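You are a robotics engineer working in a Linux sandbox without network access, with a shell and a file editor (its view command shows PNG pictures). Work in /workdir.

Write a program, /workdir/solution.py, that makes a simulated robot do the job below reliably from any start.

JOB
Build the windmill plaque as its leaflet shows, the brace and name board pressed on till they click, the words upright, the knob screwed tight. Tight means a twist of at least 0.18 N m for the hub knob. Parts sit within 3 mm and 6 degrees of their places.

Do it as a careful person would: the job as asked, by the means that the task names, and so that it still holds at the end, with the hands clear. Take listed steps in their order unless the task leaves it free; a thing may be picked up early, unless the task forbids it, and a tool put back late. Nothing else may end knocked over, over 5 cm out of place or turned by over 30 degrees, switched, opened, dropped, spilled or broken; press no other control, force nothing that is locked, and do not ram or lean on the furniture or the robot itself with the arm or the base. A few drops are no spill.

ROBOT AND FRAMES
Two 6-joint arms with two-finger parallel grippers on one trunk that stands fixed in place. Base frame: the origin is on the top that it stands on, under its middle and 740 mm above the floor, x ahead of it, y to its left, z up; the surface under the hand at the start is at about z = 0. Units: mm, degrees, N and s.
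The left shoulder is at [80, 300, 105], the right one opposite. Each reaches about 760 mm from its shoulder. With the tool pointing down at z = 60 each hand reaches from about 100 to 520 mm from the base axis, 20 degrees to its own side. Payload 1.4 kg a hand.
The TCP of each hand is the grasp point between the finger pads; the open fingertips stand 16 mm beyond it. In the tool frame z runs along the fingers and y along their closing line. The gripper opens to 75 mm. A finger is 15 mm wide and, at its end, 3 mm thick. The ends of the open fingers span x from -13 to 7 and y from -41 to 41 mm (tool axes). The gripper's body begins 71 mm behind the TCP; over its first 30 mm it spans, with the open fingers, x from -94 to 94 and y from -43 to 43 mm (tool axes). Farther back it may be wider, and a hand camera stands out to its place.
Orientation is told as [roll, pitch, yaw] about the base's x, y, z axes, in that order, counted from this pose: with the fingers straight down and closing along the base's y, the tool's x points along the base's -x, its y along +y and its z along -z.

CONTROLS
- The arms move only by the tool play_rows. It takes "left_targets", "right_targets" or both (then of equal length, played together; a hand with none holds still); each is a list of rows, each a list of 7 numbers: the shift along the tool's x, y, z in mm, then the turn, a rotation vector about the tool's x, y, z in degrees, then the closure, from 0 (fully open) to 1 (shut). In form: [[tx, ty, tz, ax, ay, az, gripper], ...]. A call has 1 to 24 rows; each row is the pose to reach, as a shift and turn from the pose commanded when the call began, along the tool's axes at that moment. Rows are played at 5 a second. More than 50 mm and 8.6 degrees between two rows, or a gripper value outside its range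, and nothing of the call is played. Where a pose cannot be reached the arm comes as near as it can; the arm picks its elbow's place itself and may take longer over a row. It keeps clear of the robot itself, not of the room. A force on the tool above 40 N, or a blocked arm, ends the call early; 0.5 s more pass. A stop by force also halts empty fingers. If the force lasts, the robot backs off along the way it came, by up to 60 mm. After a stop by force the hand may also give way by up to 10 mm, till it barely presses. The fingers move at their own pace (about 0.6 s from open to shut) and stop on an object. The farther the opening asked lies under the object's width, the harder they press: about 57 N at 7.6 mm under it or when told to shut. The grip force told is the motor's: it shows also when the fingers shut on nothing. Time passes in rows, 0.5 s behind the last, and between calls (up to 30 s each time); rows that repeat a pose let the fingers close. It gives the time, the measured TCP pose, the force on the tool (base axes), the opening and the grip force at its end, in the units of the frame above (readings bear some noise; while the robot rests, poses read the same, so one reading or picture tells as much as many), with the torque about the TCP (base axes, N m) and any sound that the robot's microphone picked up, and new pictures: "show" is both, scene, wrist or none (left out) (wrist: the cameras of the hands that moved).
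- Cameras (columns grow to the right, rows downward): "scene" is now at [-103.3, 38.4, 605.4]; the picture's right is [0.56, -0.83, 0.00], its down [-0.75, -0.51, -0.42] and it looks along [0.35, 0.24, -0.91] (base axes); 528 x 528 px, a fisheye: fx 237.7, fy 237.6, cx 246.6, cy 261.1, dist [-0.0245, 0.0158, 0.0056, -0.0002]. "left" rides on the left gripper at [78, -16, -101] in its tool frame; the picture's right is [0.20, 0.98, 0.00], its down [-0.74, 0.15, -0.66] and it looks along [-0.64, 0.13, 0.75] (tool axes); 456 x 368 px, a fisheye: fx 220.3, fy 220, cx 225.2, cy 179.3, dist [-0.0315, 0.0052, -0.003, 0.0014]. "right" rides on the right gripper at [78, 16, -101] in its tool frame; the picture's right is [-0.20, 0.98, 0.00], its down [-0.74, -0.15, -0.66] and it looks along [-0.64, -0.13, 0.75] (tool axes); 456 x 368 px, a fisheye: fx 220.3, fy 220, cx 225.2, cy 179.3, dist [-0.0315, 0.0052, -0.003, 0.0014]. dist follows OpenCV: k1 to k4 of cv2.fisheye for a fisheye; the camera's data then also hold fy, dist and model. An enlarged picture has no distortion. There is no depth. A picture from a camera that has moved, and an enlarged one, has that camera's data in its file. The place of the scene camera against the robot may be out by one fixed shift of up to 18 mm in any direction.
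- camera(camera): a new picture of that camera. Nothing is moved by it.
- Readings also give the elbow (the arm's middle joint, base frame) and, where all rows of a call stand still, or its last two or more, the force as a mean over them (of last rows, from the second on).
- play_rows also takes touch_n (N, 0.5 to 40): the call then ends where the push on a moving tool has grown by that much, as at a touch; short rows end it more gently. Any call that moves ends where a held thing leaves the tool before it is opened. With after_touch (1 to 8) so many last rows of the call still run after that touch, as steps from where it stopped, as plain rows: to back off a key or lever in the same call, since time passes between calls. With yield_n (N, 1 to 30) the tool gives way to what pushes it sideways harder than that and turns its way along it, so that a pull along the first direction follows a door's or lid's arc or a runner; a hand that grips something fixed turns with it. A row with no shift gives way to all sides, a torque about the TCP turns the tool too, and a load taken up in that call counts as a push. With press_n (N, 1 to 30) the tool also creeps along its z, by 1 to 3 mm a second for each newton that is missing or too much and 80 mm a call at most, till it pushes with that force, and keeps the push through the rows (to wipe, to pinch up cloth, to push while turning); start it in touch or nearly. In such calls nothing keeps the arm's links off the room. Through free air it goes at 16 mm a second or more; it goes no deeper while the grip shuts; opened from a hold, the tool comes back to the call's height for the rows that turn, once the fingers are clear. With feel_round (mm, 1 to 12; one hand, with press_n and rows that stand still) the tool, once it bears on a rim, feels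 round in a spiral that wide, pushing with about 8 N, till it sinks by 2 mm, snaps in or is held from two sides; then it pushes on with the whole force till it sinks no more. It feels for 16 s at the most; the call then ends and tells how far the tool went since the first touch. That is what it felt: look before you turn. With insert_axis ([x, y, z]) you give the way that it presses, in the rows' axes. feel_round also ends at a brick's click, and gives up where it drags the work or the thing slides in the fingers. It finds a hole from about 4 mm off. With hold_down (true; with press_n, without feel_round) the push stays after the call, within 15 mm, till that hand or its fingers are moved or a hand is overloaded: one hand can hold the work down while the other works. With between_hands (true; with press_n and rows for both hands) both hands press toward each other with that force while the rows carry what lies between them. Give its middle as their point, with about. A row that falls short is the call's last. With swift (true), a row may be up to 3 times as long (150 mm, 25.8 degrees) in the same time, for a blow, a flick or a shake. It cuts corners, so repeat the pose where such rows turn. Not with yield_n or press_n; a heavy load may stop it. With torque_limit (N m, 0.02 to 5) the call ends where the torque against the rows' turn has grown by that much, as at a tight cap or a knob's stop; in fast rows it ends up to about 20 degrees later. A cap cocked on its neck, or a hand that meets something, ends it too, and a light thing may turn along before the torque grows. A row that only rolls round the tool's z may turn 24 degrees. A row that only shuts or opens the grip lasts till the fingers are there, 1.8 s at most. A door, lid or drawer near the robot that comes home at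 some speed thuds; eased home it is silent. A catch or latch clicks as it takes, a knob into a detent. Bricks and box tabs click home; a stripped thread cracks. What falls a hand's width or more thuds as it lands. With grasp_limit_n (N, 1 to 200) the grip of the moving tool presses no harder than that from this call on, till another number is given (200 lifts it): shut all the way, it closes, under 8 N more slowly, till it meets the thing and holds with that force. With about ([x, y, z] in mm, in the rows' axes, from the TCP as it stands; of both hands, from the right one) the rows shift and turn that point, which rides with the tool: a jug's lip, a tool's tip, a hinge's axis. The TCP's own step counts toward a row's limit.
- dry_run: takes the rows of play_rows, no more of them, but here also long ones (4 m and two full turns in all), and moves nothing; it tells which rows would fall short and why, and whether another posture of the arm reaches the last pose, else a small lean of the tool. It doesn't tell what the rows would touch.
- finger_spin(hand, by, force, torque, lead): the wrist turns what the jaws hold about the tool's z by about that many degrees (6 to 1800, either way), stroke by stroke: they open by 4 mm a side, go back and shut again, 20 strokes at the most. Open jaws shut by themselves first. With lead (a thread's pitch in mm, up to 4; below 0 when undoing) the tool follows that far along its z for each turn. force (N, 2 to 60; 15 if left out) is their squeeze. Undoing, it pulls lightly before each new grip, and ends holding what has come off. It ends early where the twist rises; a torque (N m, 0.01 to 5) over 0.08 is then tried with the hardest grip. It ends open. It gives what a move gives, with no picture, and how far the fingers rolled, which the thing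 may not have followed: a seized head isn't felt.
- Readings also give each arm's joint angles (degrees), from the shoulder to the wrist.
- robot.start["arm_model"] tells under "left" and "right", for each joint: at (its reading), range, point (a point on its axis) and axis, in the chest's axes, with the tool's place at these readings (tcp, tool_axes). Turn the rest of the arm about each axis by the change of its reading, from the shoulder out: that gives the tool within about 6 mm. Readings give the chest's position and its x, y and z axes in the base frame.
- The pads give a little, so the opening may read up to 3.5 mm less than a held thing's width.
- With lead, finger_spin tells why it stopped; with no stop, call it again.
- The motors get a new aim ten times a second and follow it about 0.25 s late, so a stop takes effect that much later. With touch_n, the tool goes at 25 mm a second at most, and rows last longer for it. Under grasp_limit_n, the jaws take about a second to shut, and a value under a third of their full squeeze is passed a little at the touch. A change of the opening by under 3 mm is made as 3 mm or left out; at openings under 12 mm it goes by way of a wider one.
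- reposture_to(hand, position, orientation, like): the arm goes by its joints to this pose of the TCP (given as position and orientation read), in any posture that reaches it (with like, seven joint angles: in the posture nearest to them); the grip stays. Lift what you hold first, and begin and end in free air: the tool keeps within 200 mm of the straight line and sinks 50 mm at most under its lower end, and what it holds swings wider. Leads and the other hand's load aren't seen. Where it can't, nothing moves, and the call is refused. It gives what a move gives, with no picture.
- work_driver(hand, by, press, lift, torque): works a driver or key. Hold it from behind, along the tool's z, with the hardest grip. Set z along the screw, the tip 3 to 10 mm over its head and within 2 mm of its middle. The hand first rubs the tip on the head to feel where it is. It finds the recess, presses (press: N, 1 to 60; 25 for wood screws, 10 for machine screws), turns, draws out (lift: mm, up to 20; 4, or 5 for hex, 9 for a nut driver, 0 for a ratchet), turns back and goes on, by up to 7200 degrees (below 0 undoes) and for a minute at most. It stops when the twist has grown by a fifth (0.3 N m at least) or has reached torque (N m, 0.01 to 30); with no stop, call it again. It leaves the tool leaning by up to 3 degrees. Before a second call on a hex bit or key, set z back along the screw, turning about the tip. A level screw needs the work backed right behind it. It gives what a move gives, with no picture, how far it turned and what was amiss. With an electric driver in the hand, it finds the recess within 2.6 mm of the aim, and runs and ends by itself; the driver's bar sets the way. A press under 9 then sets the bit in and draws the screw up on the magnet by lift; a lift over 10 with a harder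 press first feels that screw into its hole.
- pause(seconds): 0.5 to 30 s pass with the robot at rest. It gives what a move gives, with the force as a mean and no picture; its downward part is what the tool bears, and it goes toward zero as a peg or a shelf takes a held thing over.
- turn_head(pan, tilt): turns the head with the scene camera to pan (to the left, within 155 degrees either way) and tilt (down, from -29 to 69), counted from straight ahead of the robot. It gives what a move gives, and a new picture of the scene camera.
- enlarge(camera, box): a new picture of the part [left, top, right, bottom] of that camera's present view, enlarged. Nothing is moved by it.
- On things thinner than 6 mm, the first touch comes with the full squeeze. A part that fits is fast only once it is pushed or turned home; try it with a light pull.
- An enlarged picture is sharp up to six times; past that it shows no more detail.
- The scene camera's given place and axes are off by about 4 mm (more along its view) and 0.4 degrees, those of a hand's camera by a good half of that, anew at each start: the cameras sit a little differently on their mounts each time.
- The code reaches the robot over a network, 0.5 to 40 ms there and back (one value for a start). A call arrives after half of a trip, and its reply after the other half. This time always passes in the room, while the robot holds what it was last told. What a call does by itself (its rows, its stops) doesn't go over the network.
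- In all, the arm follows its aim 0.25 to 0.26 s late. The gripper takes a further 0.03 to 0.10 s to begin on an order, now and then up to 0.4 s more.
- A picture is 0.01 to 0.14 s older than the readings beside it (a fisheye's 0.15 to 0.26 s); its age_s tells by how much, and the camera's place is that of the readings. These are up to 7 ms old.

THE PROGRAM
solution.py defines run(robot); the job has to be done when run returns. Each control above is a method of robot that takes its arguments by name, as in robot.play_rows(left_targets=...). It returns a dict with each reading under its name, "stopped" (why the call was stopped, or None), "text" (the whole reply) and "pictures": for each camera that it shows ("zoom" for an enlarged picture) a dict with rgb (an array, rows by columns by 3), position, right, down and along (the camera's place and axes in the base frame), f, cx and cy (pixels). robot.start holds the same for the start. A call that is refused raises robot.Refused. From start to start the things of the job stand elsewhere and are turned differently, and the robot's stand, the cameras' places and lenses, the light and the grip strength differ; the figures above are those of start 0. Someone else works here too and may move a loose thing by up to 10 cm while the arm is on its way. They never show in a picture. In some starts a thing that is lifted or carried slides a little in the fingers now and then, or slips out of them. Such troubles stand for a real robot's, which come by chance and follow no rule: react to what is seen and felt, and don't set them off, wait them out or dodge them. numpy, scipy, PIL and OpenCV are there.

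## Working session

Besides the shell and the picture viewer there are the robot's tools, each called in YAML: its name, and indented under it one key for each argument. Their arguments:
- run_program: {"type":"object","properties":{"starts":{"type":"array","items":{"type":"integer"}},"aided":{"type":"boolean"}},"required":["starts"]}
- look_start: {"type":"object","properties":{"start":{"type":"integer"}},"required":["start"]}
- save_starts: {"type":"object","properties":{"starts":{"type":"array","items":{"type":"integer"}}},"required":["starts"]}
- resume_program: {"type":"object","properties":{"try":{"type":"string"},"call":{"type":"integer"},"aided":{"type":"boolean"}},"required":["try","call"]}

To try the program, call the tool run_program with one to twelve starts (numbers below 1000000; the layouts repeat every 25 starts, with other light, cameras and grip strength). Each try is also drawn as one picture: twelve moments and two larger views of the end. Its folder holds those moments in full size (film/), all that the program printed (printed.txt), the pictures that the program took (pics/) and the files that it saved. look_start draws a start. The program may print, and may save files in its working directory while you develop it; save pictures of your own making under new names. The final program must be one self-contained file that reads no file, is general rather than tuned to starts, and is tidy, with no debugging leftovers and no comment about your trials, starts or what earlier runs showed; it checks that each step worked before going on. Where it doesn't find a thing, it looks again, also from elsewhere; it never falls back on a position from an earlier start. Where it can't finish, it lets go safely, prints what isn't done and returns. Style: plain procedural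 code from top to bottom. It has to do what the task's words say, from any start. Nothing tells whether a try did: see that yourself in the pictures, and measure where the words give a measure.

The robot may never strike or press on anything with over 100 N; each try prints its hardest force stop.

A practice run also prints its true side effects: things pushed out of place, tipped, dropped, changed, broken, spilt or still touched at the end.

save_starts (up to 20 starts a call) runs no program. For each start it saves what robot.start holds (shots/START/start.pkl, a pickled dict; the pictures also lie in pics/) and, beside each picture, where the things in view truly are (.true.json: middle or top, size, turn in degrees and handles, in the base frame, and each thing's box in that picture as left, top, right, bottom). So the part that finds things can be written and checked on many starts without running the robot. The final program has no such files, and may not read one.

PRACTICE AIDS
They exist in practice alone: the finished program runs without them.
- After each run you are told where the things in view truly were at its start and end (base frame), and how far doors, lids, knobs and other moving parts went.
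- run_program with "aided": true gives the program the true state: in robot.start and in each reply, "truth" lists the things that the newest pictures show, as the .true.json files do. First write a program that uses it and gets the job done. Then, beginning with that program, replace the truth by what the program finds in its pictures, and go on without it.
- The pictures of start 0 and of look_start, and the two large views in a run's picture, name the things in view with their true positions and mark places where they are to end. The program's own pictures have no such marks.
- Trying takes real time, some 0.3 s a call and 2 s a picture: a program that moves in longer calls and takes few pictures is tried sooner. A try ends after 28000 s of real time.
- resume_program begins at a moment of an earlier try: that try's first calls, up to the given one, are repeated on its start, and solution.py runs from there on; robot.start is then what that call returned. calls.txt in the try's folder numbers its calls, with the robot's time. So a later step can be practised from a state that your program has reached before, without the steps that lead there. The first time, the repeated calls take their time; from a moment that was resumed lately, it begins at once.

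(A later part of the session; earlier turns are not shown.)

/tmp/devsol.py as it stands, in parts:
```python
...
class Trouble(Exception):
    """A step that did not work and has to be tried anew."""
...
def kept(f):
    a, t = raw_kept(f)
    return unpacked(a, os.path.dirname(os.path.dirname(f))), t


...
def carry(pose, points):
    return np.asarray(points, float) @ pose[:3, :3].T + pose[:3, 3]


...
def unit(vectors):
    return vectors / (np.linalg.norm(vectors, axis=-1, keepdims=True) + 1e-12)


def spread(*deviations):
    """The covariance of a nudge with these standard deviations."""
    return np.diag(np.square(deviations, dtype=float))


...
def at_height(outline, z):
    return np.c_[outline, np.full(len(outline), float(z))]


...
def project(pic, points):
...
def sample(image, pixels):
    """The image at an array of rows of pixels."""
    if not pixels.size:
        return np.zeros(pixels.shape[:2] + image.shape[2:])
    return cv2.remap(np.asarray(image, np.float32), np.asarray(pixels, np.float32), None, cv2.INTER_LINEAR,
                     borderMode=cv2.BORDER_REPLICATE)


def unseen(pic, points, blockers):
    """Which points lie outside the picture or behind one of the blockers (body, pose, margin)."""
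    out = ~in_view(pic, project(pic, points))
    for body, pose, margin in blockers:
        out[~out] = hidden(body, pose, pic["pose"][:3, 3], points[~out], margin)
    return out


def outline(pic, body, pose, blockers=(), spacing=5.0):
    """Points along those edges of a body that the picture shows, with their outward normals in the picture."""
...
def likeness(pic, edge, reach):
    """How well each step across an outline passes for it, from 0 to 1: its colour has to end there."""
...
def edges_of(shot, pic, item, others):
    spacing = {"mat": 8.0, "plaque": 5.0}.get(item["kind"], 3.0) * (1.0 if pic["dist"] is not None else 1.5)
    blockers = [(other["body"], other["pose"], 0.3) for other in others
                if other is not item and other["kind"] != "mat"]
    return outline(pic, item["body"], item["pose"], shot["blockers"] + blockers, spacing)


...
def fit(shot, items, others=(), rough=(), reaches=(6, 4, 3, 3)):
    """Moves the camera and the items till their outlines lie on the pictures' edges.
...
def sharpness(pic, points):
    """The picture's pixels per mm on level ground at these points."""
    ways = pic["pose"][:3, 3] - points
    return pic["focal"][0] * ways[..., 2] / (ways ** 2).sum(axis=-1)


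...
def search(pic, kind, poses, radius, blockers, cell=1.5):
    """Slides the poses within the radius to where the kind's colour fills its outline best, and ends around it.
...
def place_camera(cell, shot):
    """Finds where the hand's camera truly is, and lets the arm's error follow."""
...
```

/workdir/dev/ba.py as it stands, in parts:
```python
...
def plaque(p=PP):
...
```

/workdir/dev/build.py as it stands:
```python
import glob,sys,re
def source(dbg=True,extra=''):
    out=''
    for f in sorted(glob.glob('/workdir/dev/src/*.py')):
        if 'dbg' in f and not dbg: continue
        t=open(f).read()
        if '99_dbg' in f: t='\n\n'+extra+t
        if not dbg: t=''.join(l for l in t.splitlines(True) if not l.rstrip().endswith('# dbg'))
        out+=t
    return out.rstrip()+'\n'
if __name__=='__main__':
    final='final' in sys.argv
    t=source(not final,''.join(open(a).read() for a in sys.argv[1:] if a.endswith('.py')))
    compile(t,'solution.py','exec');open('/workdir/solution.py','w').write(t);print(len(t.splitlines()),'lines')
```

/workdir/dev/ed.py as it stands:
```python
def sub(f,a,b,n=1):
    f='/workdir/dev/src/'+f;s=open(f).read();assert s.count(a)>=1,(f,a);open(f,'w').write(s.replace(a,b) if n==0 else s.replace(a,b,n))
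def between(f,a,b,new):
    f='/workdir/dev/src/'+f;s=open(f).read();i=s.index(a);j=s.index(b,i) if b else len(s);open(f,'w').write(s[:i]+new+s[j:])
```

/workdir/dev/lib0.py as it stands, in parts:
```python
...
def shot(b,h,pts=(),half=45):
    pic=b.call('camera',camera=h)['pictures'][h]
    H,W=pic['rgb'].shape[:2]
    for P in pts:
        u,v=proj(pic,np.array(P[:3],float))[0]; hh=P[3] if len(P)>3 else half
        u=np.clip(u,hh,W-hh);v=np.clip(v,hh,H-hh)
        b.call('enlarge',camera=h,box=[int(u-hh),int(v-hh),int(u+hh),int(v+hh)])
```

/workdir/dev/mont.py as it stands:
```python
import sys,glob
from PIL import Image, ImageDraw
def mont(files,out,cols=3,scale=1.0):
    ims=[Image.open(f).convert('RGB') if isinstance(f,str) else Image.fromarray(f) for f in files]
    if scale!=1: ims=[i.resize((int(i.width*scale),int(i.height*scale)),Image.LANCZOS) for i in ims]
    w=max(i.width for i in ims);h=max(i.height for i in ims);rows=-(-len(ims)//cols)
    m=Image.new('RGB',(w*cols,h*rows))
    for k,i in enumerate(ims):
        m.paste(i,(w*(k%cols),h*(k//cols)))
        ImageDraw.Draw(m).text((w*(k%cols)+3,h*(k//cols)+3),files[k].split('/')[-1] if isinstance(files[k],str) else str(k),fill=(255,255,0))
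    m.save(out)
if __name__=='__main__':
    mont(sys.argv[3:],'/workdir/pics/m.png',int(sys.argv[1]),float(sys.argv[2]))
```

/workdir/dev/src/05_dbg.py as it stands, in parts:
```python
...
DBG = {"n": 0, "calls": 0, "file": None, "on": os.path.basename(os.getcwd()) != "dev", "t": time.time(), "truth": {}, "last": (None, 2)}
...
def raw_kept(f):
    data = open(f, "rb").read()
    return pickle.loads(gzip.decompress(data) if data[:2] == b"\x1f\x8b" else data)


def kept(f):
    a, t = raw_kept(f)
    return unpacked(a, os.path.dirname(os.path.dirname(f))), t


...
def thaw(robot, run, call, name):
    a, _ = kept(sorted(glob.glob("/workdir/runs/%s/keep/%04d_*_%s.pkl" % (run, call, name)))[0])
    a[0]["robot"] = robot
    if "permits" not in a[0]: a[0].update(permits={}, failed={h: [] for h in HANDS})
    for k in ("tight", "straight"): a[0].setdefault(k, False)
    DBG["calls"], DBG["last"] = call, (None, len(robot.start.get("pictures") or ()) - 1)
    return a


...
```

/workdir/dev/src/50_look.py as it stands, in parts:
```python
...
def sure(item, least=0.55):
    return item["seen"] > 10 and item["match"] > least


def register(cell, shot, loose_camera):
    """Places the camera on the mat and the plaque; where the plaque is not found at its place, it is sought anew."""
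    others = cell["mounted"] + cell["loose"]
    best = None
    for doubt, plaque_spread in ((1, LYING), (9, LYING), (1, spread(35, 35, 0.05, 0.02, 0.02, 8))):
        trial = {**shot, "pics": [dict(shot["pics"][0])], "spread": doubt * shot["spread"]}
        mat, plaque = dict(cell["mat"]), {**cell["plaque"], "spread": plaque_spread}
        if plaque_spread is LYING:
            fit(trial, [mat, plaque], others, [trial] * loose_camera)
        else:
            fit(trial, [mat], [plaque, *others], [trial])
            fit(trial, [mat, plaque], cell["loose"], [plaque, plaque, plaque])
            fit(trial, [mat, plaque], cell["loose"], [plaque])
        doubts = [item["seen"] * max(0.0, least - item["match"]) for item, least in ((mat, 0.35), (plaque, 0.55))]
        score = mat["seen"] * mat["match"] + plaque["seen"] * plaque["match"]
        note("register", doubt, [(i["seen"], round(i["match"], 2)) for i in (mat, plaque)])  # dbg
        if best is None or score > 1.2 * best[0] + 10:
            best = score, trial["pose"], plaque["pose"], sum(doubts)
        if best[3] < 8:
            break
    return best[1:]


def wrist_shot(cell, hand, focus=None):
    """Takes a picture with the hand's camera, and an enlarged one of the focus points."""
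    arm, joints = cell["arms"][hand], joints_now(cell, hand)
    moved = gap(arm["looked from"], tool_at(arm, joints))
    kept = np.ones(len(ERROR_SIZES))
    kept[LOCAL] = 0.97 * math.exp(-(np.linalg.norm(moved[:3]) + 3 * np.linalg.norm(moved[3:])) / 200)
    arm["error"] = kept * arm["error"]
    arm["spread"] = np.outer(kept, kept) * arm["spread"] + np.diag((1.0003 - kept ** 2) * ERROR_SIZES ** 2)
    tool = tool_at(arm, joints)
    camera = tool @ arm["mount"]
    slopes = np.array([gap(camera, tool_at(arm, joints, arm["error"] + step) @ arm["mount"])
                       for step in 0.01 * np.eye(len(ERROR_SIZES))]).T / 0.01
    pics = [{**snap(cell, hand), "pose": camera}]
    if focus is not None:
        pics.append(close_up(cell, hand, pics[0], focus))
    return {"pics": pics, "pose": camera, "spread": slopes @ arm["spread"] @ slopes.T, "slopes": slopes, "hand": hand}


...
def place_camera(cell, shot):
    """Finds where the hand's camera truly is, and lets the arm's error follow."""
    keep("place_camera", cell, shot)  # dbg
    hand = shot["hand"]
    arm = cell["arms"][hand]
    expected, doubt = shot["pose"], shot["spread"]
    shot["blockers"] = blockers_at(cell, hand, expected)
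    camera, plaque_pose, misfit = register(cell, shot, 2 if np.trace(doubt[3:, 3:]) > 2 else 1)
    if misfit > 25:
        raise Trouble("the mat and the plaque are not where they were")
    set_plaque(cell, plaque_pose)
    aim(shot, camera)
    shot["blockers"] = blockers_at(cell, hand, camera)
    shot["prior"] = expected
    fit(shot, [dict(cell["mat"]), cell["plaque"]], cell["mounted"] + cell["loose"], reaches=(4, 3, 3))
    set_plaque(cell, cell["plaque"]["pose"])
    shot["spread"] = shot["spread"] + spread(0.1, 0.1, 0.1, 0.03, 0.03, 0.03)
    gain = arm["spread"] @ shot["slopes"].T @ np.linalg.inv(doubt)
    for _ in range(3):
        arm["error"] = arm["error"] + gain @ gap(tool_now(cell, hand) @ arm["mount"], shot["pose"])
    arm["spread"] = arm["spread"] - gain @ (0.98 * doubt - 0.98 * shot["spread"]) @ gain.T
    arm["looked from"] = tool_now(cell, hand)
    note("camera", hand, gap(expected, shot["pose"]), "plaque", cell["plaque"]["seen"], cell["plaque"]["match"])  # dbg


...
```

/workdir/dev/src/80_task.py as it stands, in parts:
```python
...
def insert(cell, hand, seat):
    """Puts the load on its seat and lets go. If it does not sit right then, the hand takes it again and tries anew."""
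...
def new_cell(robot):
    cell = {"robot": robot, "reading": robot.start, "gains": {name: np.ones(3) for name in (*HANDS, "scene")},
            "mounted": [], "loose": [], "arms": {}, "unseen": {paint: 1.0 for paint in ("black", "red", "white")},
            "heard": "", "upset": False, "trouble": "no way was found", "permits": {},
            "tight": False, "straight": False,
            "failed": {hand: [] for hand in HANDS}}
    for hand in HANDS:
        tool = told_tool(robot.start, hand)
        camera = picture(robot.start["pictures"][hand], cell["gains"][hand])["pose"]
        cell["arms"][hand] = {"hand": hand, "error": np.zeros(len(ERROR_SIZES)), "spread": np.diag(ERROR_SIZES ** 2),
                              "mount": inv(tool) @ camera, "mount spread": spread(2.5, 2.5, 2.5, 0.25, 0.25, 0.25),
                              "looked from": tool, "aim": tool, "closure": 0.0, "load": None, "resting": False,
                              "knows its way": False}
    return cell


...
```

```bash
cd /workdir/dev; grep -c "register 9" ../runs/03*/log.txt ../runs/029*/log.txt; grep -h -A1 "register 9" ../runs/03*/log.txt ../runs/029*/log.txt | grep -v "^--" | sed 's/np.float64//g' | head -40
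cat > h1.py <<'EOF'
from env import *
# directional misfit statistics on kept shots
def groups(shot,plaque,others):
    pic=shot['pics'][0]
    edge=edges_of(shot,pic,plaque,others)
    like=likeness(pic,edge,2).max(axis=1)
    rim=edge['rim']&(edge['paint']=='white')
    ends=np.abs(unit(edge['across'])@plaque['pose'][:3,0])>0.2
    hub=edge['rim']&(edge['paint']=='black')
    return [(int(g.sum()),round(float(like[g].mean()),2) if g.any() else 0) for g in (rim&ends,rim&~ends,hub)]
for run in sys.argv[2:]:
    fs=sorted(glob.glob(f'../runs/{run}/keep/*place_camera*'))
    for f in fs[:8]+fs[8::int(sys.argv[1])]:
        (cell,shot),_=kept(f)
        try: place_camera(cell,shot)
        except Trouble as t: print(run,f[-30:],t);continue
        print(run,os.path.basename(f)[:4],len(cell['mounted']),groups(shot,cell['plaque'],cell['mounted']+cell['loose']),cell['plaque']['seen'],round(cell['plaque']['match'],2),flush=True)
EOF
(python3 h1.py 9 035_start15 035_start10 > /tmp/a.txt &  python3 h1.py 12 035_start13 030_start3 > /tmp/b.txt; wait); cat /tmp/a.txt /tmp/b.txt
```

```text
../runs/030_start0/log.txt:0
../runs/030_start14/log.txt:0
../runs/030_start3/log.txt:1
../runs/030_start4/log.txt:1
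../runs/030_start6/log.txt:0
../runs/030_start9/log.txt:0
../runs/031_start9/log.txt:0
../runs/032_start4/log.txt:0
../runs/033_start6/log.txt:0
../runs/034_start10/log.txt:0
../runs/034_start11/log.txt:2
../runs/034_start12/log.txt:7
../runs/034_start13/log.txt:1
../runs/034_start15/log.txt:0
../runs/034_start8/log.txt:6
../runs/035_start10/log.txt:1
../runs/035_start11/log.txt:4
../runs/035_start13/log.txt:9
../runs/035_start15/log.txt:6
../runs/029_start1/log.txt:0
../runs/029_start2/log.txt:0
../runs/029_start5/log.txt:3
../runs/029_start7/log.txt:1
[361] register 9 [(168, (0.69)), (51, (0.21))]
[361] register 1 [(188, (0.61)), (58, (0.55))]
[817] register 9 [(249, (0.7)), (28, (0.13))]
[817] register 1 [(248, (0.69)), (37, (0.17))]
[370] register 9 [(280, (0.73)), (32, (0.16))]
[370] register 1 [(283, (0.73)), (32, (0.2))]
[377] register 9 [(251, (0.73)), (28, (0.12))]
[377] register 1 [(252, (0.73)), (28, (0.16))]
[814] register 9 [(273, (0.74)), (27, (0.13))]
[814] register 1 [(271, (0.73)), (27, (0.13))]
[918] register 9 [(274, (0.69)), (29, (0.14))]
[918] register 1 [(272, (0.69)), (27, (0.31))]
[1014] register 9 [(271, (0.72)), (32, (0.13))]
[1014] register 1 [(275, (0.7)), (32, (0.43))]
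[1109] register 9 [(273, (0.68)), (28, (0.15))]
[1109] register 1 [(272, (0.66)), (26, (0.19))]
[1273] register 9 [(273, (0.69)), (27, (0.13))]
[1273] register 1 [(273, (0.69)), (28, (0.23))]
[1384] register 9 [(276, (0.69)), (30, (0.12))]
[1384] register 1 [(275, (0.69)), (31, (0.15))]
[1682] register 9 [(272, (0.66)), (30, (0.13))]
[1682] register 1 [(273, (0.67)), (30, (0.15))]
[257] register 9 [(178, (0.82)), (59, (0.32))]
[257] register 1 [(211, (0.69)), (78, (0.58))]
[341] register 9 [(240, (0.54)), (87, (0.5))]
[341] register 1 [(281, (0.5)), (116, (0.46))]
[354] register 9 [(169, (0.61)), (57, (0.16))]
[354] register 1 [(174, (0.59)), (81, (0.47))]
[360] register 9 [(436, (0.68)), (138, (0.08))]
[360] register 1 [(448, (0.72)), (160, (0.82))]
[395] register 9 [(198, (0.56)), (50, (0.16))]
[395] register 1 [(233, (0.55)), (39, (0.52))]
[412] register 9 [(178, (0.58)), (43, (0.28))]
[412] register 1 [(197, (0.54)), (35, (0.58))]
[436] register 9 [(290, (0.86)), (32, (0.11))]
[436] register 1 [(294, (0.86)), (32, (0.15))]
[718] register 9 [(184, (0.8)), (100, (0.41))]
[718] register 1 [(244, (0.65)), (86, (0.63))]
[690] register 9 [(199, (0.7)), (102, (0.43))]
[690] register 1 [(231, (0.56)), (141, (0.48))]
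035_start15 0012 0 [(48, 0.32), (67, 0.9), (0, 0)] 235 0.69
035_start15 0018 0 [(34, 0.1), (68, 0.9), (0, 0)] 207 0.76
035_start15 0026 0 [(27, 0.12), (37, 0.77), (0, 0)] 120 0.68
035_start15 0032 0 [(21, 0.11), (39, 0.62), (0, 0)] 92 0.74
035_start15 0036 0 [(11, 0.07), (40, 0.43), (0, 0)] 75 0.85
035_start15 0041 0 [(54, 0.1), (51, 0.76), (0, 0)] 215 0.61
035_start15 0044 0 [(58, 0.11), (49, 0.74), (0, 0)] 194 0.67
035_start15 0053 0 [(66, 0.13), (43, 0.7), (0, 0)] 187 0.48
035_start15 0059 1 [(52, 0.11), (50, 0.77), (0, 0)] 268 0.61
035_start15 0126 1 [(5, 0.2), (33, 0.77), (0, 0)] 41 0.8
035_start15 0172 2 [(0, 0), (57, 0.92), (0, 0)] 57 0.91
035_start15 0223 2 [(66, 0.43), (30, 0.87), (0, 0)] 280 0.75
035_start15 0286 2 [(62, 0.4), (27, 0.74), (0, 0)] 251 0.71
035_start15 0369 2 [(62, 0.41), (27, 0.72), (0, 0)] 252 0.7
035_start15 0434 2 [(68, 0.4), (26, 0.98), (0, 0)] 285 0.74
035_start15 0508 2 [(68, 0.38), (26, 0.97), (0, 0)] 286 0.74
035_start15 0574 2 [(60, 0.44), (27, 0.76), (0, 0)] 268 0.68
035_start15 0640 2 [(25, 0.52), (33, 0.69), (0, 0)] 107 0.54
035_start15 0741 2 [(19, 0.1), (31, 0.58), (0, 0)] 131 0.57
035_start10 0011 0 [(22, 0.69), (68, 0.97), (0, 0)] 195 0.95
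035_start10 0017 0 [(48, 0.6), (70, 0.95), (0, 0)] 240 0.87
035_start10 0038 0 [(28, 0.67), (43, 0.77), (0, 0)] 199 0.87
035_start10 0042 0 [(25, 0.96), (36, 0.62), (0, 0)] 141 0.92
035_start10 0046 0 [(21, 0.8), (38, 0.57), (0, 0)] 127 0.9
035_start10 0051 0 [(32, 0.98), (48, 0.99), (0, 0)] 236 0.95
035_start10 0054 0 [(32, 0.97), (48, 0.98), (0, 0)] 242 0.95
035_start10 0063 0 [(32, 0.94), (41, 0.99), (0, 0)] 226 0.95
035_start10 0069 1 [(35, 0.95), (49, 0.99), (0, 0)] 295 0.95
035_start10 0117 1 [(31, 0.97), (53, 0.96), (0, 0)] 289 0.95
035_start10 0169 3 [(50, 0.87), (38, 0.97), (0, 0)] 317 0.92
035_start10 0220 4 [(7, 0.95), (13, 0.84), (0, 0)] 26 0.74
035_start10 0280 5 [(26, 0.62), (13, 0.97), (0, 0)] 45 0.91
035_start10 0328 6 [(37, 0.95), (38, 0.97), (0, 0)] 250 0.93
035_start10 0379 7 [(25, 0.94), (34, 0.95), (0, 0)] 204 0.96
035_start10 0475 8 [(0, 0), (37, 0.3), (0, 0)] 96 0.84
035_start10 0516 9 [(23, 0.95), (47, 0.94), (0, 0)] 153 0.98
035_start10 0580 11 [(38, 0.82), (55, 0.93), (0, 0)] 171 0.92
035_start10 0636 11 [(31, 0.93), (13, 0.42), (0, 0)] 71 0.88
035_start10 0703 12 [(19, 0.61), (41, 0.19), (0, 0)] 115 0.58
035_start10 0761 12 [(51, 0.9), (41, 0.91), (0, 0)] 158 0.91
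035_start10 0827 13 [(19, 0.86), (13, 0.99), (0, 0)] 47 0.9
035_start10 0891 14 [(22, 0.76), (40, 0.91), (0, 0)] 97 0.94
035_start10 0930 15 [(22, 0.89), (43, 0.92), (0, 0)] 135 0.81
035_start10 1013 15 [(22, 0.83), (40, 0.96), (0, 0)] 144 0.89
035_start10 1086 15 [(23, 0.79), (35, 0.87), (0, 0)] 101 0.86
035_start13 0011 0 [(45, 0.9), (67, 0.98), (0, 0)] 217 0.96
035_start13 0016 0 [(41, 0.87), (68, 0.99), (0, 0)] 215 0.98
035_start13 0026 0 [(25, 0.98), (38, 0.95), (0, 0)] 118 0.92
035_start13 0033 0 [(23, 0.9), (39, 0.84), (0, 0)] 103 0.92
035_start13 0038 0 [(14, 0.95), (43, 0.79), (0, 0)] 91 0.91
035_start13 0043 0 [(52, 0.98), (46, 0.98), (0, 0)] 215 0.82
035_start13 0046 0 [(58, 0.98), (45, 0.98), (0, 0)] 194 0.93
035_start13 0057 0 [(63, 0.98), (40, 0.97), (0, 0)] 180 0.92
035_start13 0063 1 [(51, 0.98), (46, 0.98), (0, 0)] 258 0.95
035_start13 0120 2 [(67, 0.81), (33, 0.97), (0, 0)] 277 0.96
035_start13 0217 3 [(0, 0), (53, 0.99), (0, 0)] 59 0.91
035_start13 0283 4 [(18, 0.73), (46, 0.96), (0, 0)] 147 0.87
035_start13 0482 6 [(0, 0), (6, 0.73), (0, 0)] 6 0.94
035_start13 0591 7 [(4, 0.72), (12, 0.68), (0, 0)] 16 0.93
035_start13 0663 8 [(20, 0.98), (41, 0.96), (0, 0)] 174 0.96
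035_start13 0735 10 [(7, 0.96), (63, 0.98), (0, 0)] 70 0.99
035_start13 0806 11 [(18, 0.66), (14, 0.88), (0, 0)] 62 0.86
035_start13 0892 12 [(14, 0.93), (31, 0.95), (0, 0)] 149 0.86
035_start13 0955 12 [(36, 0.96), (52, 0.95), (0, 0)] 188 0.91
035_start13 1064 14 [(29, 0.98), (24, 0.77), (0, 0)] 70 0.93
035_start13 1133 15 [(12, 0.82), (18, 0.91), (0, 0)] 53 0.85
035_start13 1241 15 [(12, 0.8), (17, 0.93), (0, 0)] 55 0.88
035_start13 1315 15 [(2, 0.49), (27, 0.94), (0, 0)] 64 0.88
030_start3 0012 0 [(24, 0.69), (66, 0.97), (0, 0)] 188 0.99
030_start3 0018 0 [(49, 0.9), (67, 0.85), (0, 0)] 236 0.9
030_start3 0030 0 [(26, 0.97), (36, 0.83), (0, 0)] 143 0.89
030_start3 0039 0 [(23, 0.87), (39, 0.76), (0, 0)] 106 0.92
030_start3 0043 0 [(15, 0.95), (43, 0.63), (0, 0)] 92 0.91
030_start3 0048 0 [(49, 0.98), (50, 0.97), (0, 0)] 246 0.85
030_start3 0051 0 [(52, 0.97), (48, 0.98), (0, 0)] 226 0.87
030_start3 0062 0 [(58, 0.95), (39, 0.98), (0, 0)] 199 0.9
030_start3 0068 1 [(48, 0.98), (50, 0.97), (0, 0)] 261 0.85
030_start3 0130 2 [(68, 0.87), (44, 0.96), (0, 0)] 300 0.97
030_start3 0251 3 [(10, 0.91), (30, 0.96), (0, 0)] 164 0.97
030_start3 0316 5 [(15, 0.91), (65, 0.97), (0, 0)] 281 0.91
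030_start3 0387 6 [(34, 0.96), (37, 0.97), (0, 0)] 254 0.96
030_start3 0455 8 [(0, 0), (0, 0), (0, 0)] 0 0.0
030_start3 0525 9 [(27, 0.92), (33, 0.95), (0, 0)] 201 0.92
030_start3 0580 10 [(17, 0.97), (44, 0.95), (0, 0)] 181 0.95
030_start3 0659 12 [(5, 0.93), (16, 0.21), (0, 0)] 43 0.56
030_start3 0752 13 [(0, 0), (0, 0), (0, 0)] 0 0.0
030_start3 0819 15 [(23, 0.94), (41, 0.96), (0, 0)] 206 0.93
030_start3 0909 15 [(11, 0.83), (36, 0.97), (0, 0)] 119 0.88
030_start3 0983 15 [(4, 0.78), (39, 0.95), (0, 0)] 85 0.91
```

```bash
cd /workdir/dev; for r in ../runs/0[23]*; do [ -f $r/log.txt ] && grep -H -A1 -B1 "register 9" $r/log.txt | grep -v "^--" | sed 's/np.float64//g; s/..\/runs\///; s/log.txt//' | paste - - - | awk '{print}' | cut -c1-230; done | head -70; cat src/60_move.py
```

```text
022_start5/-[45] register 1 [(278, (0.21)), (162, (0.33))]	022_start5/:[45] register 9 [(272, (0.25)), (140, (0.44))]	022_start5/-[45] register 1 [(294, (0.27)), (153, (0.3))]
022_start5/-[96] register 1 [(248, (0.21)), (149, (0.4))]	022_start5/:[96] register 9 [(230, (0.8)), (130, (0.91))]	022_start5/-[96] camera right [ 2.22  3.23 10.41  1.48 -1.43  0.15] plaque 203 0.91
022_start5/-[116] register 1 [(267, (0.2)), (155, (0.67))]	022_start5/:[116] register 9 [(247, (0.71)), (135, (0.93))]	022_start5/-[116] camera right [ 5.59  2.98  4.29  1.2  -1.26 -0.32] plaque 228 0.72
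022_start5/-[187] register 1 [(263, (0.3)), (114, (0.59))]	022_start5/:[187] register 9 [(259, (0.84)), (127, (0.77))]	022_start5/-[187] camera right [-3.27 -3.12 -5.08 -0.66  0.66  0.17] plaque 124 0.81
022_start5/-[192] register 1 [(240, (0.24)), (122, (0.69))]	022_start5/:[192] register 9 [(222, (0.84)), (103, (0.84))]	022_start5/-[192] camera right [ 1.86  2.37  5.44  0.54 -0.45  0.01] plaque 138 0.82
022_start5/-[200] register 1 [(464, (0.31)), (171, (0.49))]	022_start5/:[200] register 9 [(439, (0.57)), (184, (0.83))]	022_start5/-[200] camera right [ -4.4   -6.2  -14.8    0.45  -0.08   0.11] plaque 218 0.93
022_start7/-[333] register 1 [(175, (0.86)), (56, (0.37))]	022_start7/:[333] register 9 [(176, (0.86)), (55, (0.36))]	022_start7/-[333] register 1 [(205, (0.76)), (69, (0.73))]
022_start7/-[534] register 1 [(258, (0.68)), (68, (0.34))]	022_start7/:[534] register 9 [(259, (0.67)), (69, (0.39))]	022_start7/-[534] register 1 [(260, (0.68)), (102, (0.41))]
022_start7/-[622] register 1 [(213, (0.77)), (43, (0.29))]	022_start7/:[622] register 9 [(222, (0.78)), (43, (0.35))]	022_start7/-[622] register 1 [(237, (0.7)), (37, (0.62))]
029_start5/-[378] register 1 [(267, (0.77)), (42, (0.27))]	029_start5/:[378] register 9 [(267, (0.78)), (43, (0.28))]	029_start5/-[378] register 1 [(315, (0.69)), (67, (0.4))]
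029_start5/-[382] register 1 [(226, (0.84)), (31, (0.26))]	029_start5/:[382] register 9 [(225, (0.84)), (32, (0.27))]	029_start5/-[382] register 1 [(272, (0.72)), (56, (0.46))]
029_start5/-[386] register 1 [(182, (0.89)), (27, (0.14))]	029_start5/:[386] register 9 [(181, (0.9)), (26, (0.17))]	029_start5/-[386] register 1 [(215, (0.8)), (41, (0.42))]
029_start7/-[327] register 1 [(172, (0.87)), (55, (0.38))]	029_start7/:[327] register 9 [(172, (0.87)), (55, (0.4))]	029_start7/-[327] register 1 [(199, (0.77)), (63, (0.37))]
030_start3/-[361] register 1 [(163, (0.69)), (50, (0.32))]	030_start3/:[361] register 9 [(168, (0.69)), (51, (0.21))]	030_start3/-[361] register 1 [(188, (0.61)), (58, (0.55))]
030_start4/-[817] register 1 [(246, (0.68)), (28, (0.14))]	030_start4/:[817] register 9 [(249, (0.7)), (28, (0.13))]	030_start4/-[817] register 1 [(248, (0.69)), (37, (0.17))]
034_start11/-[370] register 1 [(282, (0.72)), (32, (0.19))]	034_start11/:[370] register 9 [(280, (0.73)), (32, (0.16))]	034_start11/-[370] register 1 [(283, (0.73)), (32, (0.2))]
034_start11/-[377] register 1 [(252, (0.73)), (28, (0.12))]	034_start11/:[377] register 9 [(251, (0.73)), (28, (0.12))]	034_start11/-[377] register 1 [(252, (0.73)), (28, (0.16))]
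034_start12/-[814] register 1 [(271, (0.72)), (27, (0.13))]	034_start12/:[814] register 9 [(273, (0.74)), (27, (0.13))]	034_start12/-[814] register 1 [(271, (0.73)), (27, (0.13))]
034_start12/-[918] register 1 [(272, (0.7)), (29, (0.15))]	034_start12/:[918] register 9 [(274, (0.69)), (29, (0.14))]	034_start12/-[918] register 1 [(272, (0.69)), (27, (0.31))]
034_start12/-[1014] register 1 [(272, (0.71)), (32, (0.13))]	034_start12/:[1014] register 9 [(271, (0.72)), (32, (0.13))]	034_start12/-[1014] register 1 [(275, (0.7)), (32, (0.43))]
034_start12/-[1109] register 1 [(271, (0.67)), (28, (0.13))]	034_start12/:[1109] register 9 [(273, (0.68)), (28, (0.15))]	034_start12/-[1109] register 1 [(272, (0.66)), (26, (0.19))]
034_start12/-[1273] register 1 [(273, (0.7)), (27, (0.13))]	034_start12/:[1273] register 9 [(273, (0.69)), (27, (0.13))]	034_start12/-[1273] register 1 [(273, (0.69)), (28, (0.23))]
034_start12/-[1384] register 1 [(271, (0.7)), (29, (0.12))]	034_start12/:[1384] register 9 [(276, (0.69)), (30, (0.12))]	034_start12/-[1384] register 1 [(275, (0.69)), (31, (0.15))]
034_start12/-[1682] register 1 [(271, (0.67)), (30, (0.15))]	034_start12/:[1682] register 9 [(272, (0.66)), (30, (0.13))]	034_start12/-[1682] register 1 [(273, (0.67)), (30, (0.15))]
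034_start13/-[257] register 1 [(176, (0.82)), (58, (0.34))]	034_start13/:[257] register 9 [(178, (0.82)), (59, (0.32))]	034_start13/-[257] register 1 [(211, (0.69)), (78, (0.58))]
034_start8/-[341] register 1 [(239, (0.46)), (89, (0.44))]	034_start8/:[341] register 9 [(240, (0.54)), (87, (0.5))]	034_start8/-[341] register 1 [(281, (0.5)), (116, (0.46))]
034_start8/-[354] register 1 [(173, (0.59)), (55, (0.17))]	034_start8/:[354] register 9 [(169, (0.61)), (57, (0.16))]	034_start8/-[354] register 1 [(174, (0.59)), (81, (0.47))]
034_start8/-[360] register 1 [(434, (0.69)), (137, (0.09))]	034_start8/:[360] register 9 [(436, (0.68)), (138, (0.08))]	034_start8/-[360] register 1 [(448, (0.72)), (160, (0.82))]
034_start8/-[395] register 1 [(192, (0.59)), (51, (0.15))]	034_start8/:[395] register 9 [(198, (0.56)), (50, (0.16))]	034_start8/-[395] register 1 [(233, (0.55)), (39, (0.52))]
034_start8/-[412] register 1 [(176, (0.58)), (43, (0.27))]	034_start8/:[412] register 9 [(178, (0.58)), (43, (0.28))]	034_start8/-[412] register 1 [(197, (0.54)), (35, (0.58))]
034_start8/-[436] register 1 [(295, (0.85)), (32, (0.11))]	034_start8/:[436] register 9 [(290, (0.86)), (32, (0.11))]	034_start8/-[436] register 1 [(294, (0.86)), (32, (0.15))]
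035_start10/-[718] register 1 [(184, (0.77)), (99, (0.41))]	035_start10/:[718] register 9 [(184, (0.8)), (100, (0.41))]	035_start10/-[718] register 1 [(244, (0.65)), (86, (0.63))]
035_start11/-[690] register 1 [(196, (0.7)), (101, (0.42))]	035_start11/:[690] register 9 [(199, (0.7)), (102, (0.43))]	035_start11/-[690] register 1 [(231, (0.56)), (141, (0.48))]
035_start11/-[694] register 1 [(160, (0.72)), (90, (0.34))]	035_start11/:[694] register 9 [(160, (0.71)), (89, (0.36))]	035_start11/-[694] register 1 [(204, (0.56)), (93, (0.57))]
035_start11/-[822] register 1 [(233, (0.31)), (42, (0.87))]	035_start11/:[822] register 9 [(233, (0.32)), (43, (0.94))]	035_start11/-[822] register 1 [(239, (0.33)), (61, (0.75))]
035_start11/-[836] register 1 [(217, (0.8)), (38, (0.33))]	035_start11/:[836] register 9 [(220, (0.8)), (38, (0.33))]	035_start11/-[836] register 1 [(258, (0.69)), (64, (0.53))]
035_start13/-[320] register 1 [(178, (0.81)), (58, (0.41))]	035_start13/:[320] register 9 [(178, (0.83)), (58, (0.42))]	035_start13/-[320] register 1 [(207, (0.72)), (79, (0.39))]
035_start13/-[680] register 1 [(307, (0.7)), (78, (0.35))]	035_start13/:[680] register 9 [(307, (0.7)), (81, (0.38))]	035_start13/-[680] register 1 [(392, (0.58)), (108, (0.49))]
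035_start13/-[684] register 1 [(250, (0.76)), (61, (0.28))]	035_start13/:[684] register 9 [(249, (0.77)), (62, (0.29))]	035_start13/-[684] register 1 [(345, (0.58)), (95, (0.49))]
035_start13/-[688] register 1 [(226, (0.78)), (56, (0.3))]	035_start13/:[688] register 9 [(225, (0.79)), (58, (0.32))]	035_start13/-[688] register 1 [(302, (0.61)), (76, (0.53))]
035_start13/-[782] register 1 [(78, (0.0)), (0, (0.0))]	035_start13/:[782] register 9 [(91, (0.84)), (0, (0.0))]	035_start13/-[782] camera right [-6.43  5.38 -8.09  0.03  0.78  0.13] plaque 0 0.00
035_start13/-[790] register 1 [(65, (0.15)), (0, (0.0))]	035_start13/:[790] register 9 [(72, (0.89)), (0, (0.0))]	035_start13/-[790] camera right [-3.05  2.49 -2.92  0.    0.49  0.1 ] plaque 0 0.00
035_start13/-[800] register 1 [(60, (0.15)), (0, (0.0))]	035_start13/:[800] register 9 [(52, (0.85)), (0, (0.0))]	035_start13/-[800] camera right [ 5.3  -2.01  4.6  -0.5  -0.42  0.43] plaque 0 0.00
035_start13/-[806] register 1 [(94, (0.18)), (63, (0.72))]	035_start13/:[806] register 9 [(94, (0.2)), (66, (0.65))]	035_start13/-[806] register 1 [(97, (0.18)), (129, (0.44))]
035_start13/-[827] register 1 [(147, (0.27)), (68, (0.79))]	035_start13/:[827] register 9 [(146, (0.28)), (69, (0.79))]	035_start13/-[827] register 1 [(172, (0.27)), (131, (0.58))]
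035_start15/-[196] register 1 [(326, (0.66)), (105, (0.45))]	035_start15/:[196] register 9 [(328, (0.65)), (106, (0.44))]	035_start15/-[196] register 1 [(381, (0.64)), (85, (0.73))]
035_start15/-[537] register 1 [(306, (0.71)), (114, (0.45))]	035_start15/:[537] register 9 [(303, (0.73)), (112, (0.45))]	035_start15/-[537] register 1 [(368, (0.69)), (90, (0.68))]
035_start15/-[554] register 1 [(354, (0.66)), (101, (0.44))]	035_start15/:[554] register 9 [(354, (0.66)), (101, (0.43))]	035_start15/-[554] register 1 [(408, (0.64)), (91, (0.68))]
035_start15/-[558] register 1 [(291, (0.64)), (74, (0.44))]	035_start15/:[558] register 9 [(293, (0.64)), (74, (0.43))]	035_start15/-[558] register 1 [(338, (0.63)), (75, (0.68))]
035_start15/-[640] register 1 [(247, (0.91)), (105, (0.43))]	035_start15/:[640] register 9 [(247, (0.91)), (105, (0.43))]	035_start15/-[640] register 1 [(280, (0.88)), (78, (0.68))]
035_start15/-[791] register 1 [(293, (0.88)), (103, (0.44))]	035_start15/:[791] register 9 [(295, (0.89)), (104, (0.42))]	035_start15/-[791] register 1 [(328, (0.83)), (81, (0.72))]
# ---------------------------------------------------------------- moving

def rows_for(arm, poses):
    rows = [[*gap(np.eye(4), inv(arm["aim"]) @ pose).tolist(), arm["closure"]] for pose in poses]
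    return {arm["hand"] + "_targets": rows}


def short_rows(reply, hand):
    """The numbers of the rows that fell short, or that would."""
    listed = re.search(hand + r" hand (?:out of reach|would fall short).*?row ([\d, ]+)", reply["text"])
    return [int(number) for number in re.findall(r"\d+", listed[1])] if listed else []


def play(cell, hand, poses, trust=math.inf, **options):
    """Plays poses as the readings should tell them.

    The arm trails its command: what the readings miss the last pose by is made up for in later moves, as far as it
    is trusted to be no touch. With no trust, a touch is expected and a stop is no trouble.
    """
    arm, goal = cell["arms"][hand], poses[-1]
    travelled = np.linalg.norm(gap(arm["aim"], goal) * [1, 1, 1, 3, 3, 3])
    for _ in range(len(poses) // 20 + 6):
        reply = act(cell, "play_rows", **rows_for(arm, poses[:20]), **options)
        short = short_rows(reply, hand)
        arm["aim"] = told_tool(reply, hand) if reply["stopped"] or short else poses[:20][-1]
        if reply["stopped"]:
            note("stopped", reply["stopped"], reply[hand + "_force"])  # dbg
            if trust:
                raise Trouble(f"the {hand} arm was stopped")
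            return reply
        if short: note("short", hand, short, len(poses), re.search("out of reach.*", reply["text"])[0][50:150])  # dbg
        poses = poses[short[0] if short else 20:]
        if not poses:
            break
        poses[:1] = line(arm["aim"], poses[0], 35.0)
    miss = gap(arm["aim"], told_tool(reply, hand))
    size = np.linalg.norm(miss[:3]) + 1e-6
    arm["aim"] = nudged(arm["aim"], miss * min(1.0, trust / size, 1.0 if size > 3 else 0.35 + travelled / 120))
    note("lag", hand, miss, len(poses))  # dbg
    if (short or poses) and trust and math.dist(arm["aim"][:3, 3], goal[:3, 3]) > 25:
        raise Trouble(f"the {hand} arm does not reach")
    return reply


def told_for(arm, tool):
    joints = None if tool is None else readings_for(arm, tool)
    if joints is None:
        raise Trouble(f"the {arm['hand']} arm does not reach")
    return chain(arm["hand"], joints)[2]


def line(start, end, stride):
    step = gap(start, end)
    count = math.ceil(max(np.linalg.norm(step[:3]) / stride, np.linalg.norm(step[3:]) / 5, 1))
    return [nudged(start, step * (i + 1) / count) for i in range(count)]


def glide(cell, hand, tool, stride=15.0, trust=math.inf, **options):
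    """Moves the tool straight to a true pose."""
    arm = cell["arms"][hand]
    poses = line(arm["aim"], told_for(arm, tool), stride)
    return play(cell, hand, poses + poses[-1:], trust, **options)


def settle(cell, hand, tool, within=1.2):
    """Glides to a pose near other things, and again till the readings agree."""
    for _ in range(4):
        glide(cell, hand, tool, 8.0, 0.8)
        miss = np.linalg.norm(gap(tool_now(cell, hand), tool) * [1, 1, 0.6, 1, 1, 1])
        if miss < within:
            return
    if miss > 4:
        raise Trouble(f"the {hand} arm does not get there")


def set_fingers(cell, hand, opening):
    arm = cell["arms"][hand]
    arm["closure"] = float(np.clip(1 - opening / FULL_OPENING, 0, 1))
    play(cell, hand, [arm["aim"]] * 3, 0.0)


def slack(arm, joints):
    """How far each joint is from its limits, as read and in truth; a stretched arm's wrist has the least room."""
    error = arm["error"][:6].copy()
    error[3] = max(0.0, error[1:4].sum()) * np.interp(joints[2], [35, 70], [2.0, 1.0])
    return np.minimum(JOINT_HIGH - joints - np.maximum(error, 0), joints - JOINT_LOW + np.minimum(error, 0))


def reach(arm, tool, margin=0.0):
    """The joint readings for a true pose, if they keep this margin to their limits."""
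    joints = readings_for(arm, tool)
    return joints if joints is not None and slack(arm, joints).min() > margin else None


def outward(hand, point):
    return unit((np.asarray(point) - [60.0, 300.0 * SIDE[hand], 0.0]) * [1, 1, 0])


def leaning_out(arm, tool, most=45):
    """The pose itself, or else the nearest one within reach that points farther out; None if there is none."""
    way = outward(arm["hand"], tool[:3, 3])
    for angle in range(0, most + 1, 3):
        pose = nudged(tool, angle * np.r_[-0.7 * way, np.cross(way, UP)])
        if reach(arm, pose, 2.0) is not None:
            return pose
    return None


def obstacles(cell, hand, but=()):
    """All solids (body, pose) that the hand may meet: first the stand, then the other arm, then the things."""
    robot = stand_pieces(cell), arm_pieces(cell, OTHER[hand], resting_joints(OTHER[hand]))
    things = [cell["plaque"], cell["leaflet"], *cell["mounted"], *cell["loose"]]
    return [*[(shape(pieces), np.eye(4)) for pieces in robot],
            *[(item["body"], item["pose"]) for item in things if not any(item is other for other in but)]]


def clearance(cell, points, solids, most=30.0):
    """How near points come to the solids, and to the border of the room that is known to be free."""
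    low, high = surroundings(cell)
    border = min((points[:, 1] - low[1]).min() + 50, (high[0] - points[:, 0]).min() + 90)
    return min(border, *[distance(points, body, pose, most) for body, pose in solids])


def swept_points(cell, hand, joints):
    """Points all over the hand, its load and the elbow at these joint readings."""
    arm = cell["arms"][hand]
    points = gripper_points(max(width_now(cell, hand), FULL_OPENING * (1 - arm["closure"])))
    if arm["load"]:
        points = np.vstack([points, carry(arm["grip"], SKIN[arm["load"]])])
    elbow = carry(base_error(arm["error"]), chain(hand, joints + arm["error"][:6])[0][2])
    return np.vstack([carry(tool_at(arm, joints), points), elbow + at_height(circle(75, sides=8), 0)])


def joint_path(hand, stops, stride=30.0):
    """Joint angles along straight lines between the stops, at most a row apart."""
    path = [stops[0]]
    for start, end in zip(stops, stops[1:]):
        poses = [chain(hand, joints)[2] for joints in np.linspace(start, end, 7)]
        steps = np.array([gap(*pair) for pair in zip(poses, poses[1:])])
        longest = max(np.linalg.norm(steps[:, :3], axis=1).max() / stride, np.linalg.norm(steps[:, 3:], axis=1).max() / 6)
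        path += list(np.linspace(start, end, math.ceil(6 * longest + 0.01) + 1)[1:])
    return path


def route(cell, hand, start, end):
    """The stops of the lowest path between two sets of joint readings that keeps clear of everything.

    It may come about as near to the stand as its ends are.
    """
    arm, (stand, *solids) = cell["arms"][hand], obstacles(cell, hand)
    leeway = 10 - min(distance(swept_points(cell, hand, joints), *stand, 10.0) for joints in (start, end))

    def room(joints):
        points = swept_points(cell, hand, joints)
        return min(clearance(cell, points, solids, 18.0), distance(points, *stand, 18.0) + leeway,
                   (points[:, 2] - ground(cell, points)).min() - 12)

    def raised(joints, height, pull):
        tool = tool_at(arm, joints)
        way = outward(hand, tool[:3, 3])
        radius = (tool[:2, 3] - [60.0, 300.0 * SIDE[hand]]) @ way[:2]
        pose = leaning_out(arm, shift(*height * UP + pull * (260 - radius) * way) @ tool)
        return joints if pose is None else readings_for(arm, pose)

    wanted = np.clip(min(room(start), room(end)) - 1, 6.0, 15.0)
    rise = tool_at(arm, end)[2, 3] - tool_at(arm, start)[2, 3]
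    routes = []
    for height, pull in ((None, 0), (0, 0), (25, 0), (50, 0), (80, 0), (50, 1), (110, 0), (110, 1)):
        across = [start, end]
        if height is not None:
            heights = height + max(rise, 0), height + max(-rise, 0)
            across = [raised(start, heights[0], 0), raised(start, heights[0], pull),
                      raised(end, heights[1], pull), raised(end, heights[1], 0)]
        routes.append((min(room(joints) for joints in joint_path(hand, across, 18.0)), [start, *across, end]))
        if routes[-1][0] >= wanted:
            break
    least, stops = max(routes, key=lambda entry: entry[0])
    note("route", hand, len(routes), least, wanted)  # dbg
    if least < 2:
        raise Trouble(f"the {hand} arm has no free way")
    return stops


def follow(cell, hand, stops):
    stops = [stops[0]] + [end for start, end in zip(stops, stops[1:]) if np.abs(end - start).max() > 0.01]
    poses = [chain(hand, joints)[2] for joints in joint_path(hand, stops)]
    play(cell, hand, poses[1:] + poses[-1:] * 2)


def joints_aimed_at(cell, hand):
    joints = joints_for(hand, cell["arms"][hand]["aim"])
    return joints_now(cell, hand) if joints is None else joints


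def travel(cell, hand, tool):
    """Takes the tool to a true pose, over what is in between; the other arm makes room first."""
    rest(cell, OTHER[hand])
    arm = cell["arms"][hand]
    end = None if tool is None else reach(arm, tool)
    if end is None:
        raise Trouble(f"the {hand} arm does not reach")
    arm["resting"] = False
    follow(cell, hand, route(cell, hand, joints_aimed_at(cell, hand), end))


def resting_joints(hand):
    swing = 15.0 if hand == "left" else -10.0
    tool = shift(60.0, 300.0 * SIDE[hand], 160.0) @ turn(z=swing) @ shift(195.0) @ turn(y=-4) @ DOWN
    return joints_for(hand, tool)


def rest(cell, hand):
    arm = cell["arms"][hand]
    if not arm["resting"]:
        stops = joints_aimed_at(cell, hand), resting_joints(hand)
        follow(cell, hand, route(cell, hand, *stops) if "plaque" in cell else stops)
        arm["resting"] = True
```

```bash
cd /workdir/dev; grep -c "AGAIN\|TROUBLE" ../runs/035*/log.txt; for r in 035_start10 035_start11 035_start13; do echo $r; grep "AGAIN\|TROUBLE\|FAULT\|put down" ../runs/$r/log.txt; done
python3 - <<'EOF'
import re,glob,numpy as np,collections
S=collections.defaultdict(list)
for f in glob.glob('/workdir/runs/035_start1[013]/log.txt')+glob.glob('/workdir/runs/030_start[03]/log.txt')+glob.glob('/workdir/runs/029*/log.txt')+glob.glob('/workdir/runs/034_start8/log.txt'):
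    last=None
    for l in open(f):
        if 'off seat' in l: last=[float(x) for x in re.findall(r'-?\d+\.?\d*',l.split('off seat')[1])]
        m=re.search(r'verify ([a-z ]+) \d',l)
        if m and last: S[m[1]].append(round(float(np.hypot(*last[:2])),1)); last=None
for k,v in S.items(): print(k,sorted(v))
EOF
```

```text
../runs/035_start10/log.txt:2
../runs/035_start11/log.txt:4
../runs/035_start13/log.txt:3
../runs/035_start15/log.txt:12
035_start10
[88] put down leg [370. 390.   9.] 120.00 True
[452] put down red sail [370.  30.   9.] -150.00 True
[603] put down silver sail [220.   0.   9.] -105.00 True
[632] TROUBLE FAULT feel
[634] put down silver sail [250.  30.   9.] 0.00 False
[721] put down silver sail [250.   0.   9.] 135.00 True
[767] FAULT sits
[767] AGAIN silver sail
[878] put down knob [220.  30.   9.] 0.00 True
035_start11
[313] TROUBLE it is not sure how the red sail lies
[382] put down red sail [190. -30.   9.] 60.00 True
[489] put down red sail [340.   0.   9.] -30.00 True
[546] TROUBLE it is not sure how the red sail lies
[596] put down red sail [340.   0.   9.] -30.00 True
[751] TROUBLE FAULT feel
[753] put down silver sail [220.   0.   9.] 0.00 False
[847] put down silver sail [220. -30.   9.] 30.00 True
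[893] FAULT sits
[893] AGAIN silver sail
035_start13
[198] put down name board [280. 180.   9.] 60.00 True
[489] put down red sail [130.   0.   0.] 105.00 True
[588] put down red sail [ 220. -240.    9.] 90.00 True
[782] TROUBLE it is not sure how the silver sail lies
[803] put down silver sail [130.   0.   0.] -105.00 True
[838] TROUBLE FAULT feel
[840] put down silver sail [220. 150.   9.] 45.00 False
[935] FAULT sits
[935] AGAIN silver sail
[1062] put down knob [220. 150.   9.] 0.00 True
leg [0.1, 0.3, 0.4, 0.4, 0.4, 0.4, 0.4, 0.5, 0.5, 0.5, 0.5, 0.6, 0.6, 0.6, 0.6, 0.6, 0.6, 0.8, 0.9, 1.0]
brace [0.3, 0.3, 0.4, 0.6, 0.8, 0.8, 0.9, 1.0, 1.0, 1.4]
name board [0.2, 0.2, 0.2, 0.3, 0.3, 0.5, 0.5, 0.9, 0.9, 0.9]
wheel [0.1, 0.1, 0.3, 0.4, 0.4, 0.5, 0.5, 0.6, 0.7, 0.9]
red sail [0.1, 0.1, 0.2, 0.2, 0.3, 0.3, 0.4, 0.5, 0.5, 0.5, 0.6, 0.6, 0.6, 0.6, 0.7, 0.7, 0.8, 0.8, 0.8, 0.9, 0.9, 1.0, 1.0, 1.0, 1.0, 1.0, 1.1, 1.1, 1.1, 1.1, 1.2, 1.3, 1.4, 1.4, 1.4, 1.5, 1.5, 1.5, 2.0, 2.2]
silver sail [0.1, 0.3, 0.3, 0.4, 0.4, 0.4, 0.4, 0.5, 0.5, 0.6, 0.6, 0.6, 0.7, 0.7, 0.7, 0.7, 0.8, 0.8, 0.8, 0.8, 0.8, 0.9, 0.9, 0.9, 0.9, 1.0, 1.1, 1.1, 1.1, 1.1, 1.1, 1.2, 1.2, 1.2, 1.2, 1.3, 1.3, 1.4, 1.5, 1.6, 1.6, 2.0, 2.2]
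cover [0.3, 0.4, 0.4, 0.5, 0.8, 1.0, 1.1, 1.4, 1.6, 1.9]
knob [0.1, 0.2, 0.3, 0.4, 0.6, 0.9, 0.9, 1.1, 1.2, 1.2]
```

```bash
cd /workdir; cp -r dev/src dev/old/src_0345; cat > /tmp/e.py <<'EOF'
import sys; sys.path.insert(0,'/workdir/dev')
from ed import *
between('50_look.py','def register(','def wrist_shot(','''def plaque_amiss(cell, shot, plaque):
    """Whether the picture tells that the plaque is not at this place: the mat shows there, or it does not end there.

    Its match does not tell that: a plaque that has slid along its length still fits its sides and its grooves.
    """
    pic = shot["pics"][0]
    blockers = shot["blockers"] + [(part["body"], part["pose"], 3.0) for part in cell["mounted"] + cell["loose"]]
    face = carry(plaque["pose"], at_height(np.mgrid[-140:141:10, -105:106:10].reshape(2, -1).T, 0.0))
    face = face[~unseen(pic, face, blockers) & (sharpness(pic, face) > 0.3)]
    bare = (sample(pic["paints"]["green"], project(pic, face)[None]) > 0.5).sum()
    edge = outline(pic, plaque["body"], plaque["pose"], blockers)
    ends = edge["rim"] & (edge["paint"] == "white") & (np.abs(unit(edge["across"]) @ plaque["pose"][:3, 0]) > 0.2)
    missed = (0.5 - likeness(pic, edge, 2)[ends].max(axis=1)).sum()
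    DBG["amiss"] = int(bare), int(ends.sum()), round(float(missed), 1)  # dbg
    if max(bare / 2, missed) > 2: note("amiss", DBG["amiss"])  # dbg
    return max(bare / 2, missed) > 6 + 6 * cell["false alarms"]


def register(cell, shot, loose_camera):
    """Places the camera on the mat and the plaque, which may have slid a little; gives the poses of camera and plaque.

    If the plaque has gone farther, it is left to the scene camera to find it.
    """
    others = cell["mounted"] + cell["loose"]
    best = None
    for doubt, slid in ((1, False), (9, False), (1, True)):
        trial = {**shot, "pics": [dict(shot["pics"][0])], "spread": doubt * shot["spread"]}
        mat, plaque = dict(cell["mat"]), dict(cell["plaque"])
        if slid:
            plaque["spread"] = spread(6, 6, 0.05, 0.02, 0.02, 1.5)
            fit(trial, [mat], [plaque, *others], [trial])
        fit(trial, [mat, plaque], others, [plaque, plaque] if slid else [trial] * loose_camera)
        misfit = sum(item["seen"] * max(0.0, least - item["match"]) for item, least in ((mat, 0.35), (plaque, 0.55)))
        score = mat["seen"] * mat["match"] + plaque["seen"] * plaque["match"]
        note("register", doubt, slid, [(i["seen"], round(float(i["match"]), 2)) for i in (mat, plaque)])  # dbg
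        if not plaque_amiss(cell, trial, plaque) and misfit < 25 and (sure(plaque, 0.7) or not slid):
            if best is None or score > 1.2 * best[0] + 10:
                best = score, trial["pose"], plaque["pose"], misfit
        if best and (best[3] < 8 or doubt > 1):
            return best[1:3]
    cell["lost"] = True
    raise Trouble("the plaque is not where it was")


''')
sub('50_look.py','''    camera, plaque_pose, misfit = register(cell, shot, 2 if np.trace(doubt[3:, 3:]) > 2 else 1)
    if misfit > 25:
        raise Trouble("the mat and the plaque are not where they were")
''','''    camera, plaque_pose = register(cell, shot, 2 if np.trace(doubt[3:, 3:]) > 2 else 1)
''')
sub('05_dbg.py','''    for k in ("tight", "straight"): a[0].setdefault(k, False)
''','''    for k in ("tight", "straight", "lost", "false alarms"): a[0].setdefault(k, False)
''')
sub('05_dbg.py','''    a, t = raw_kept(f)
''','''    a, t = raw_kept(f)
    if isinstance(a[0], dict) and "arms" in a[0]: a[0].setdefault("false alarms", 0)
''')
sub('80_task.py','''"tight": False, "straight": False,
''','''"lost": True, "false alarms": 0, "tight": False, "straight": False,
''')
EOF
python3 /tmp/e.py; cd dev; cat > h2.py <<'EOF'
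from env import *
# false alarms on kept shots
for run in sys.argv[2:]:
    fs=sorted(glob.glob(f'../runs/{run}/keep/*place_camera*'));n=0
    for f in fs[:4]+fs[4::int(sys.argv[1])]:
        (cell,shot),_=kept(f);log=[];n+=1
        note=lambda *a: log.append(a)
        try: place_camera(cell,shot);t=''
        except Trouble as e: t=e
        if t or any(a[0]=='amiss' for a in log) or sum(a[0]=='register' for a in log)>1: print(run,os.path.basename(f)[:4],len(cell['mounted']),t,[a[1:] for a in log if a[0] in('register','amiss')],flush=True)
    print(run,n,'shots',flush=True)
EOF
time (python3 h2.py 1 035_start13 034_start8 > /tmp/a.txt &  python3 h2.py 1 035_start10 035_start11 > /tmp/b.txt; wait); cat /tmp/a.txt /tmp/b.txt | cut -c1-250
```

```text
035_start13 177 shots
034_start8 151 shots
035_start10 165 shots
035_start11 178 shots
real	1m24.723s
user	2m46.274s
sys	0m0.801s
```

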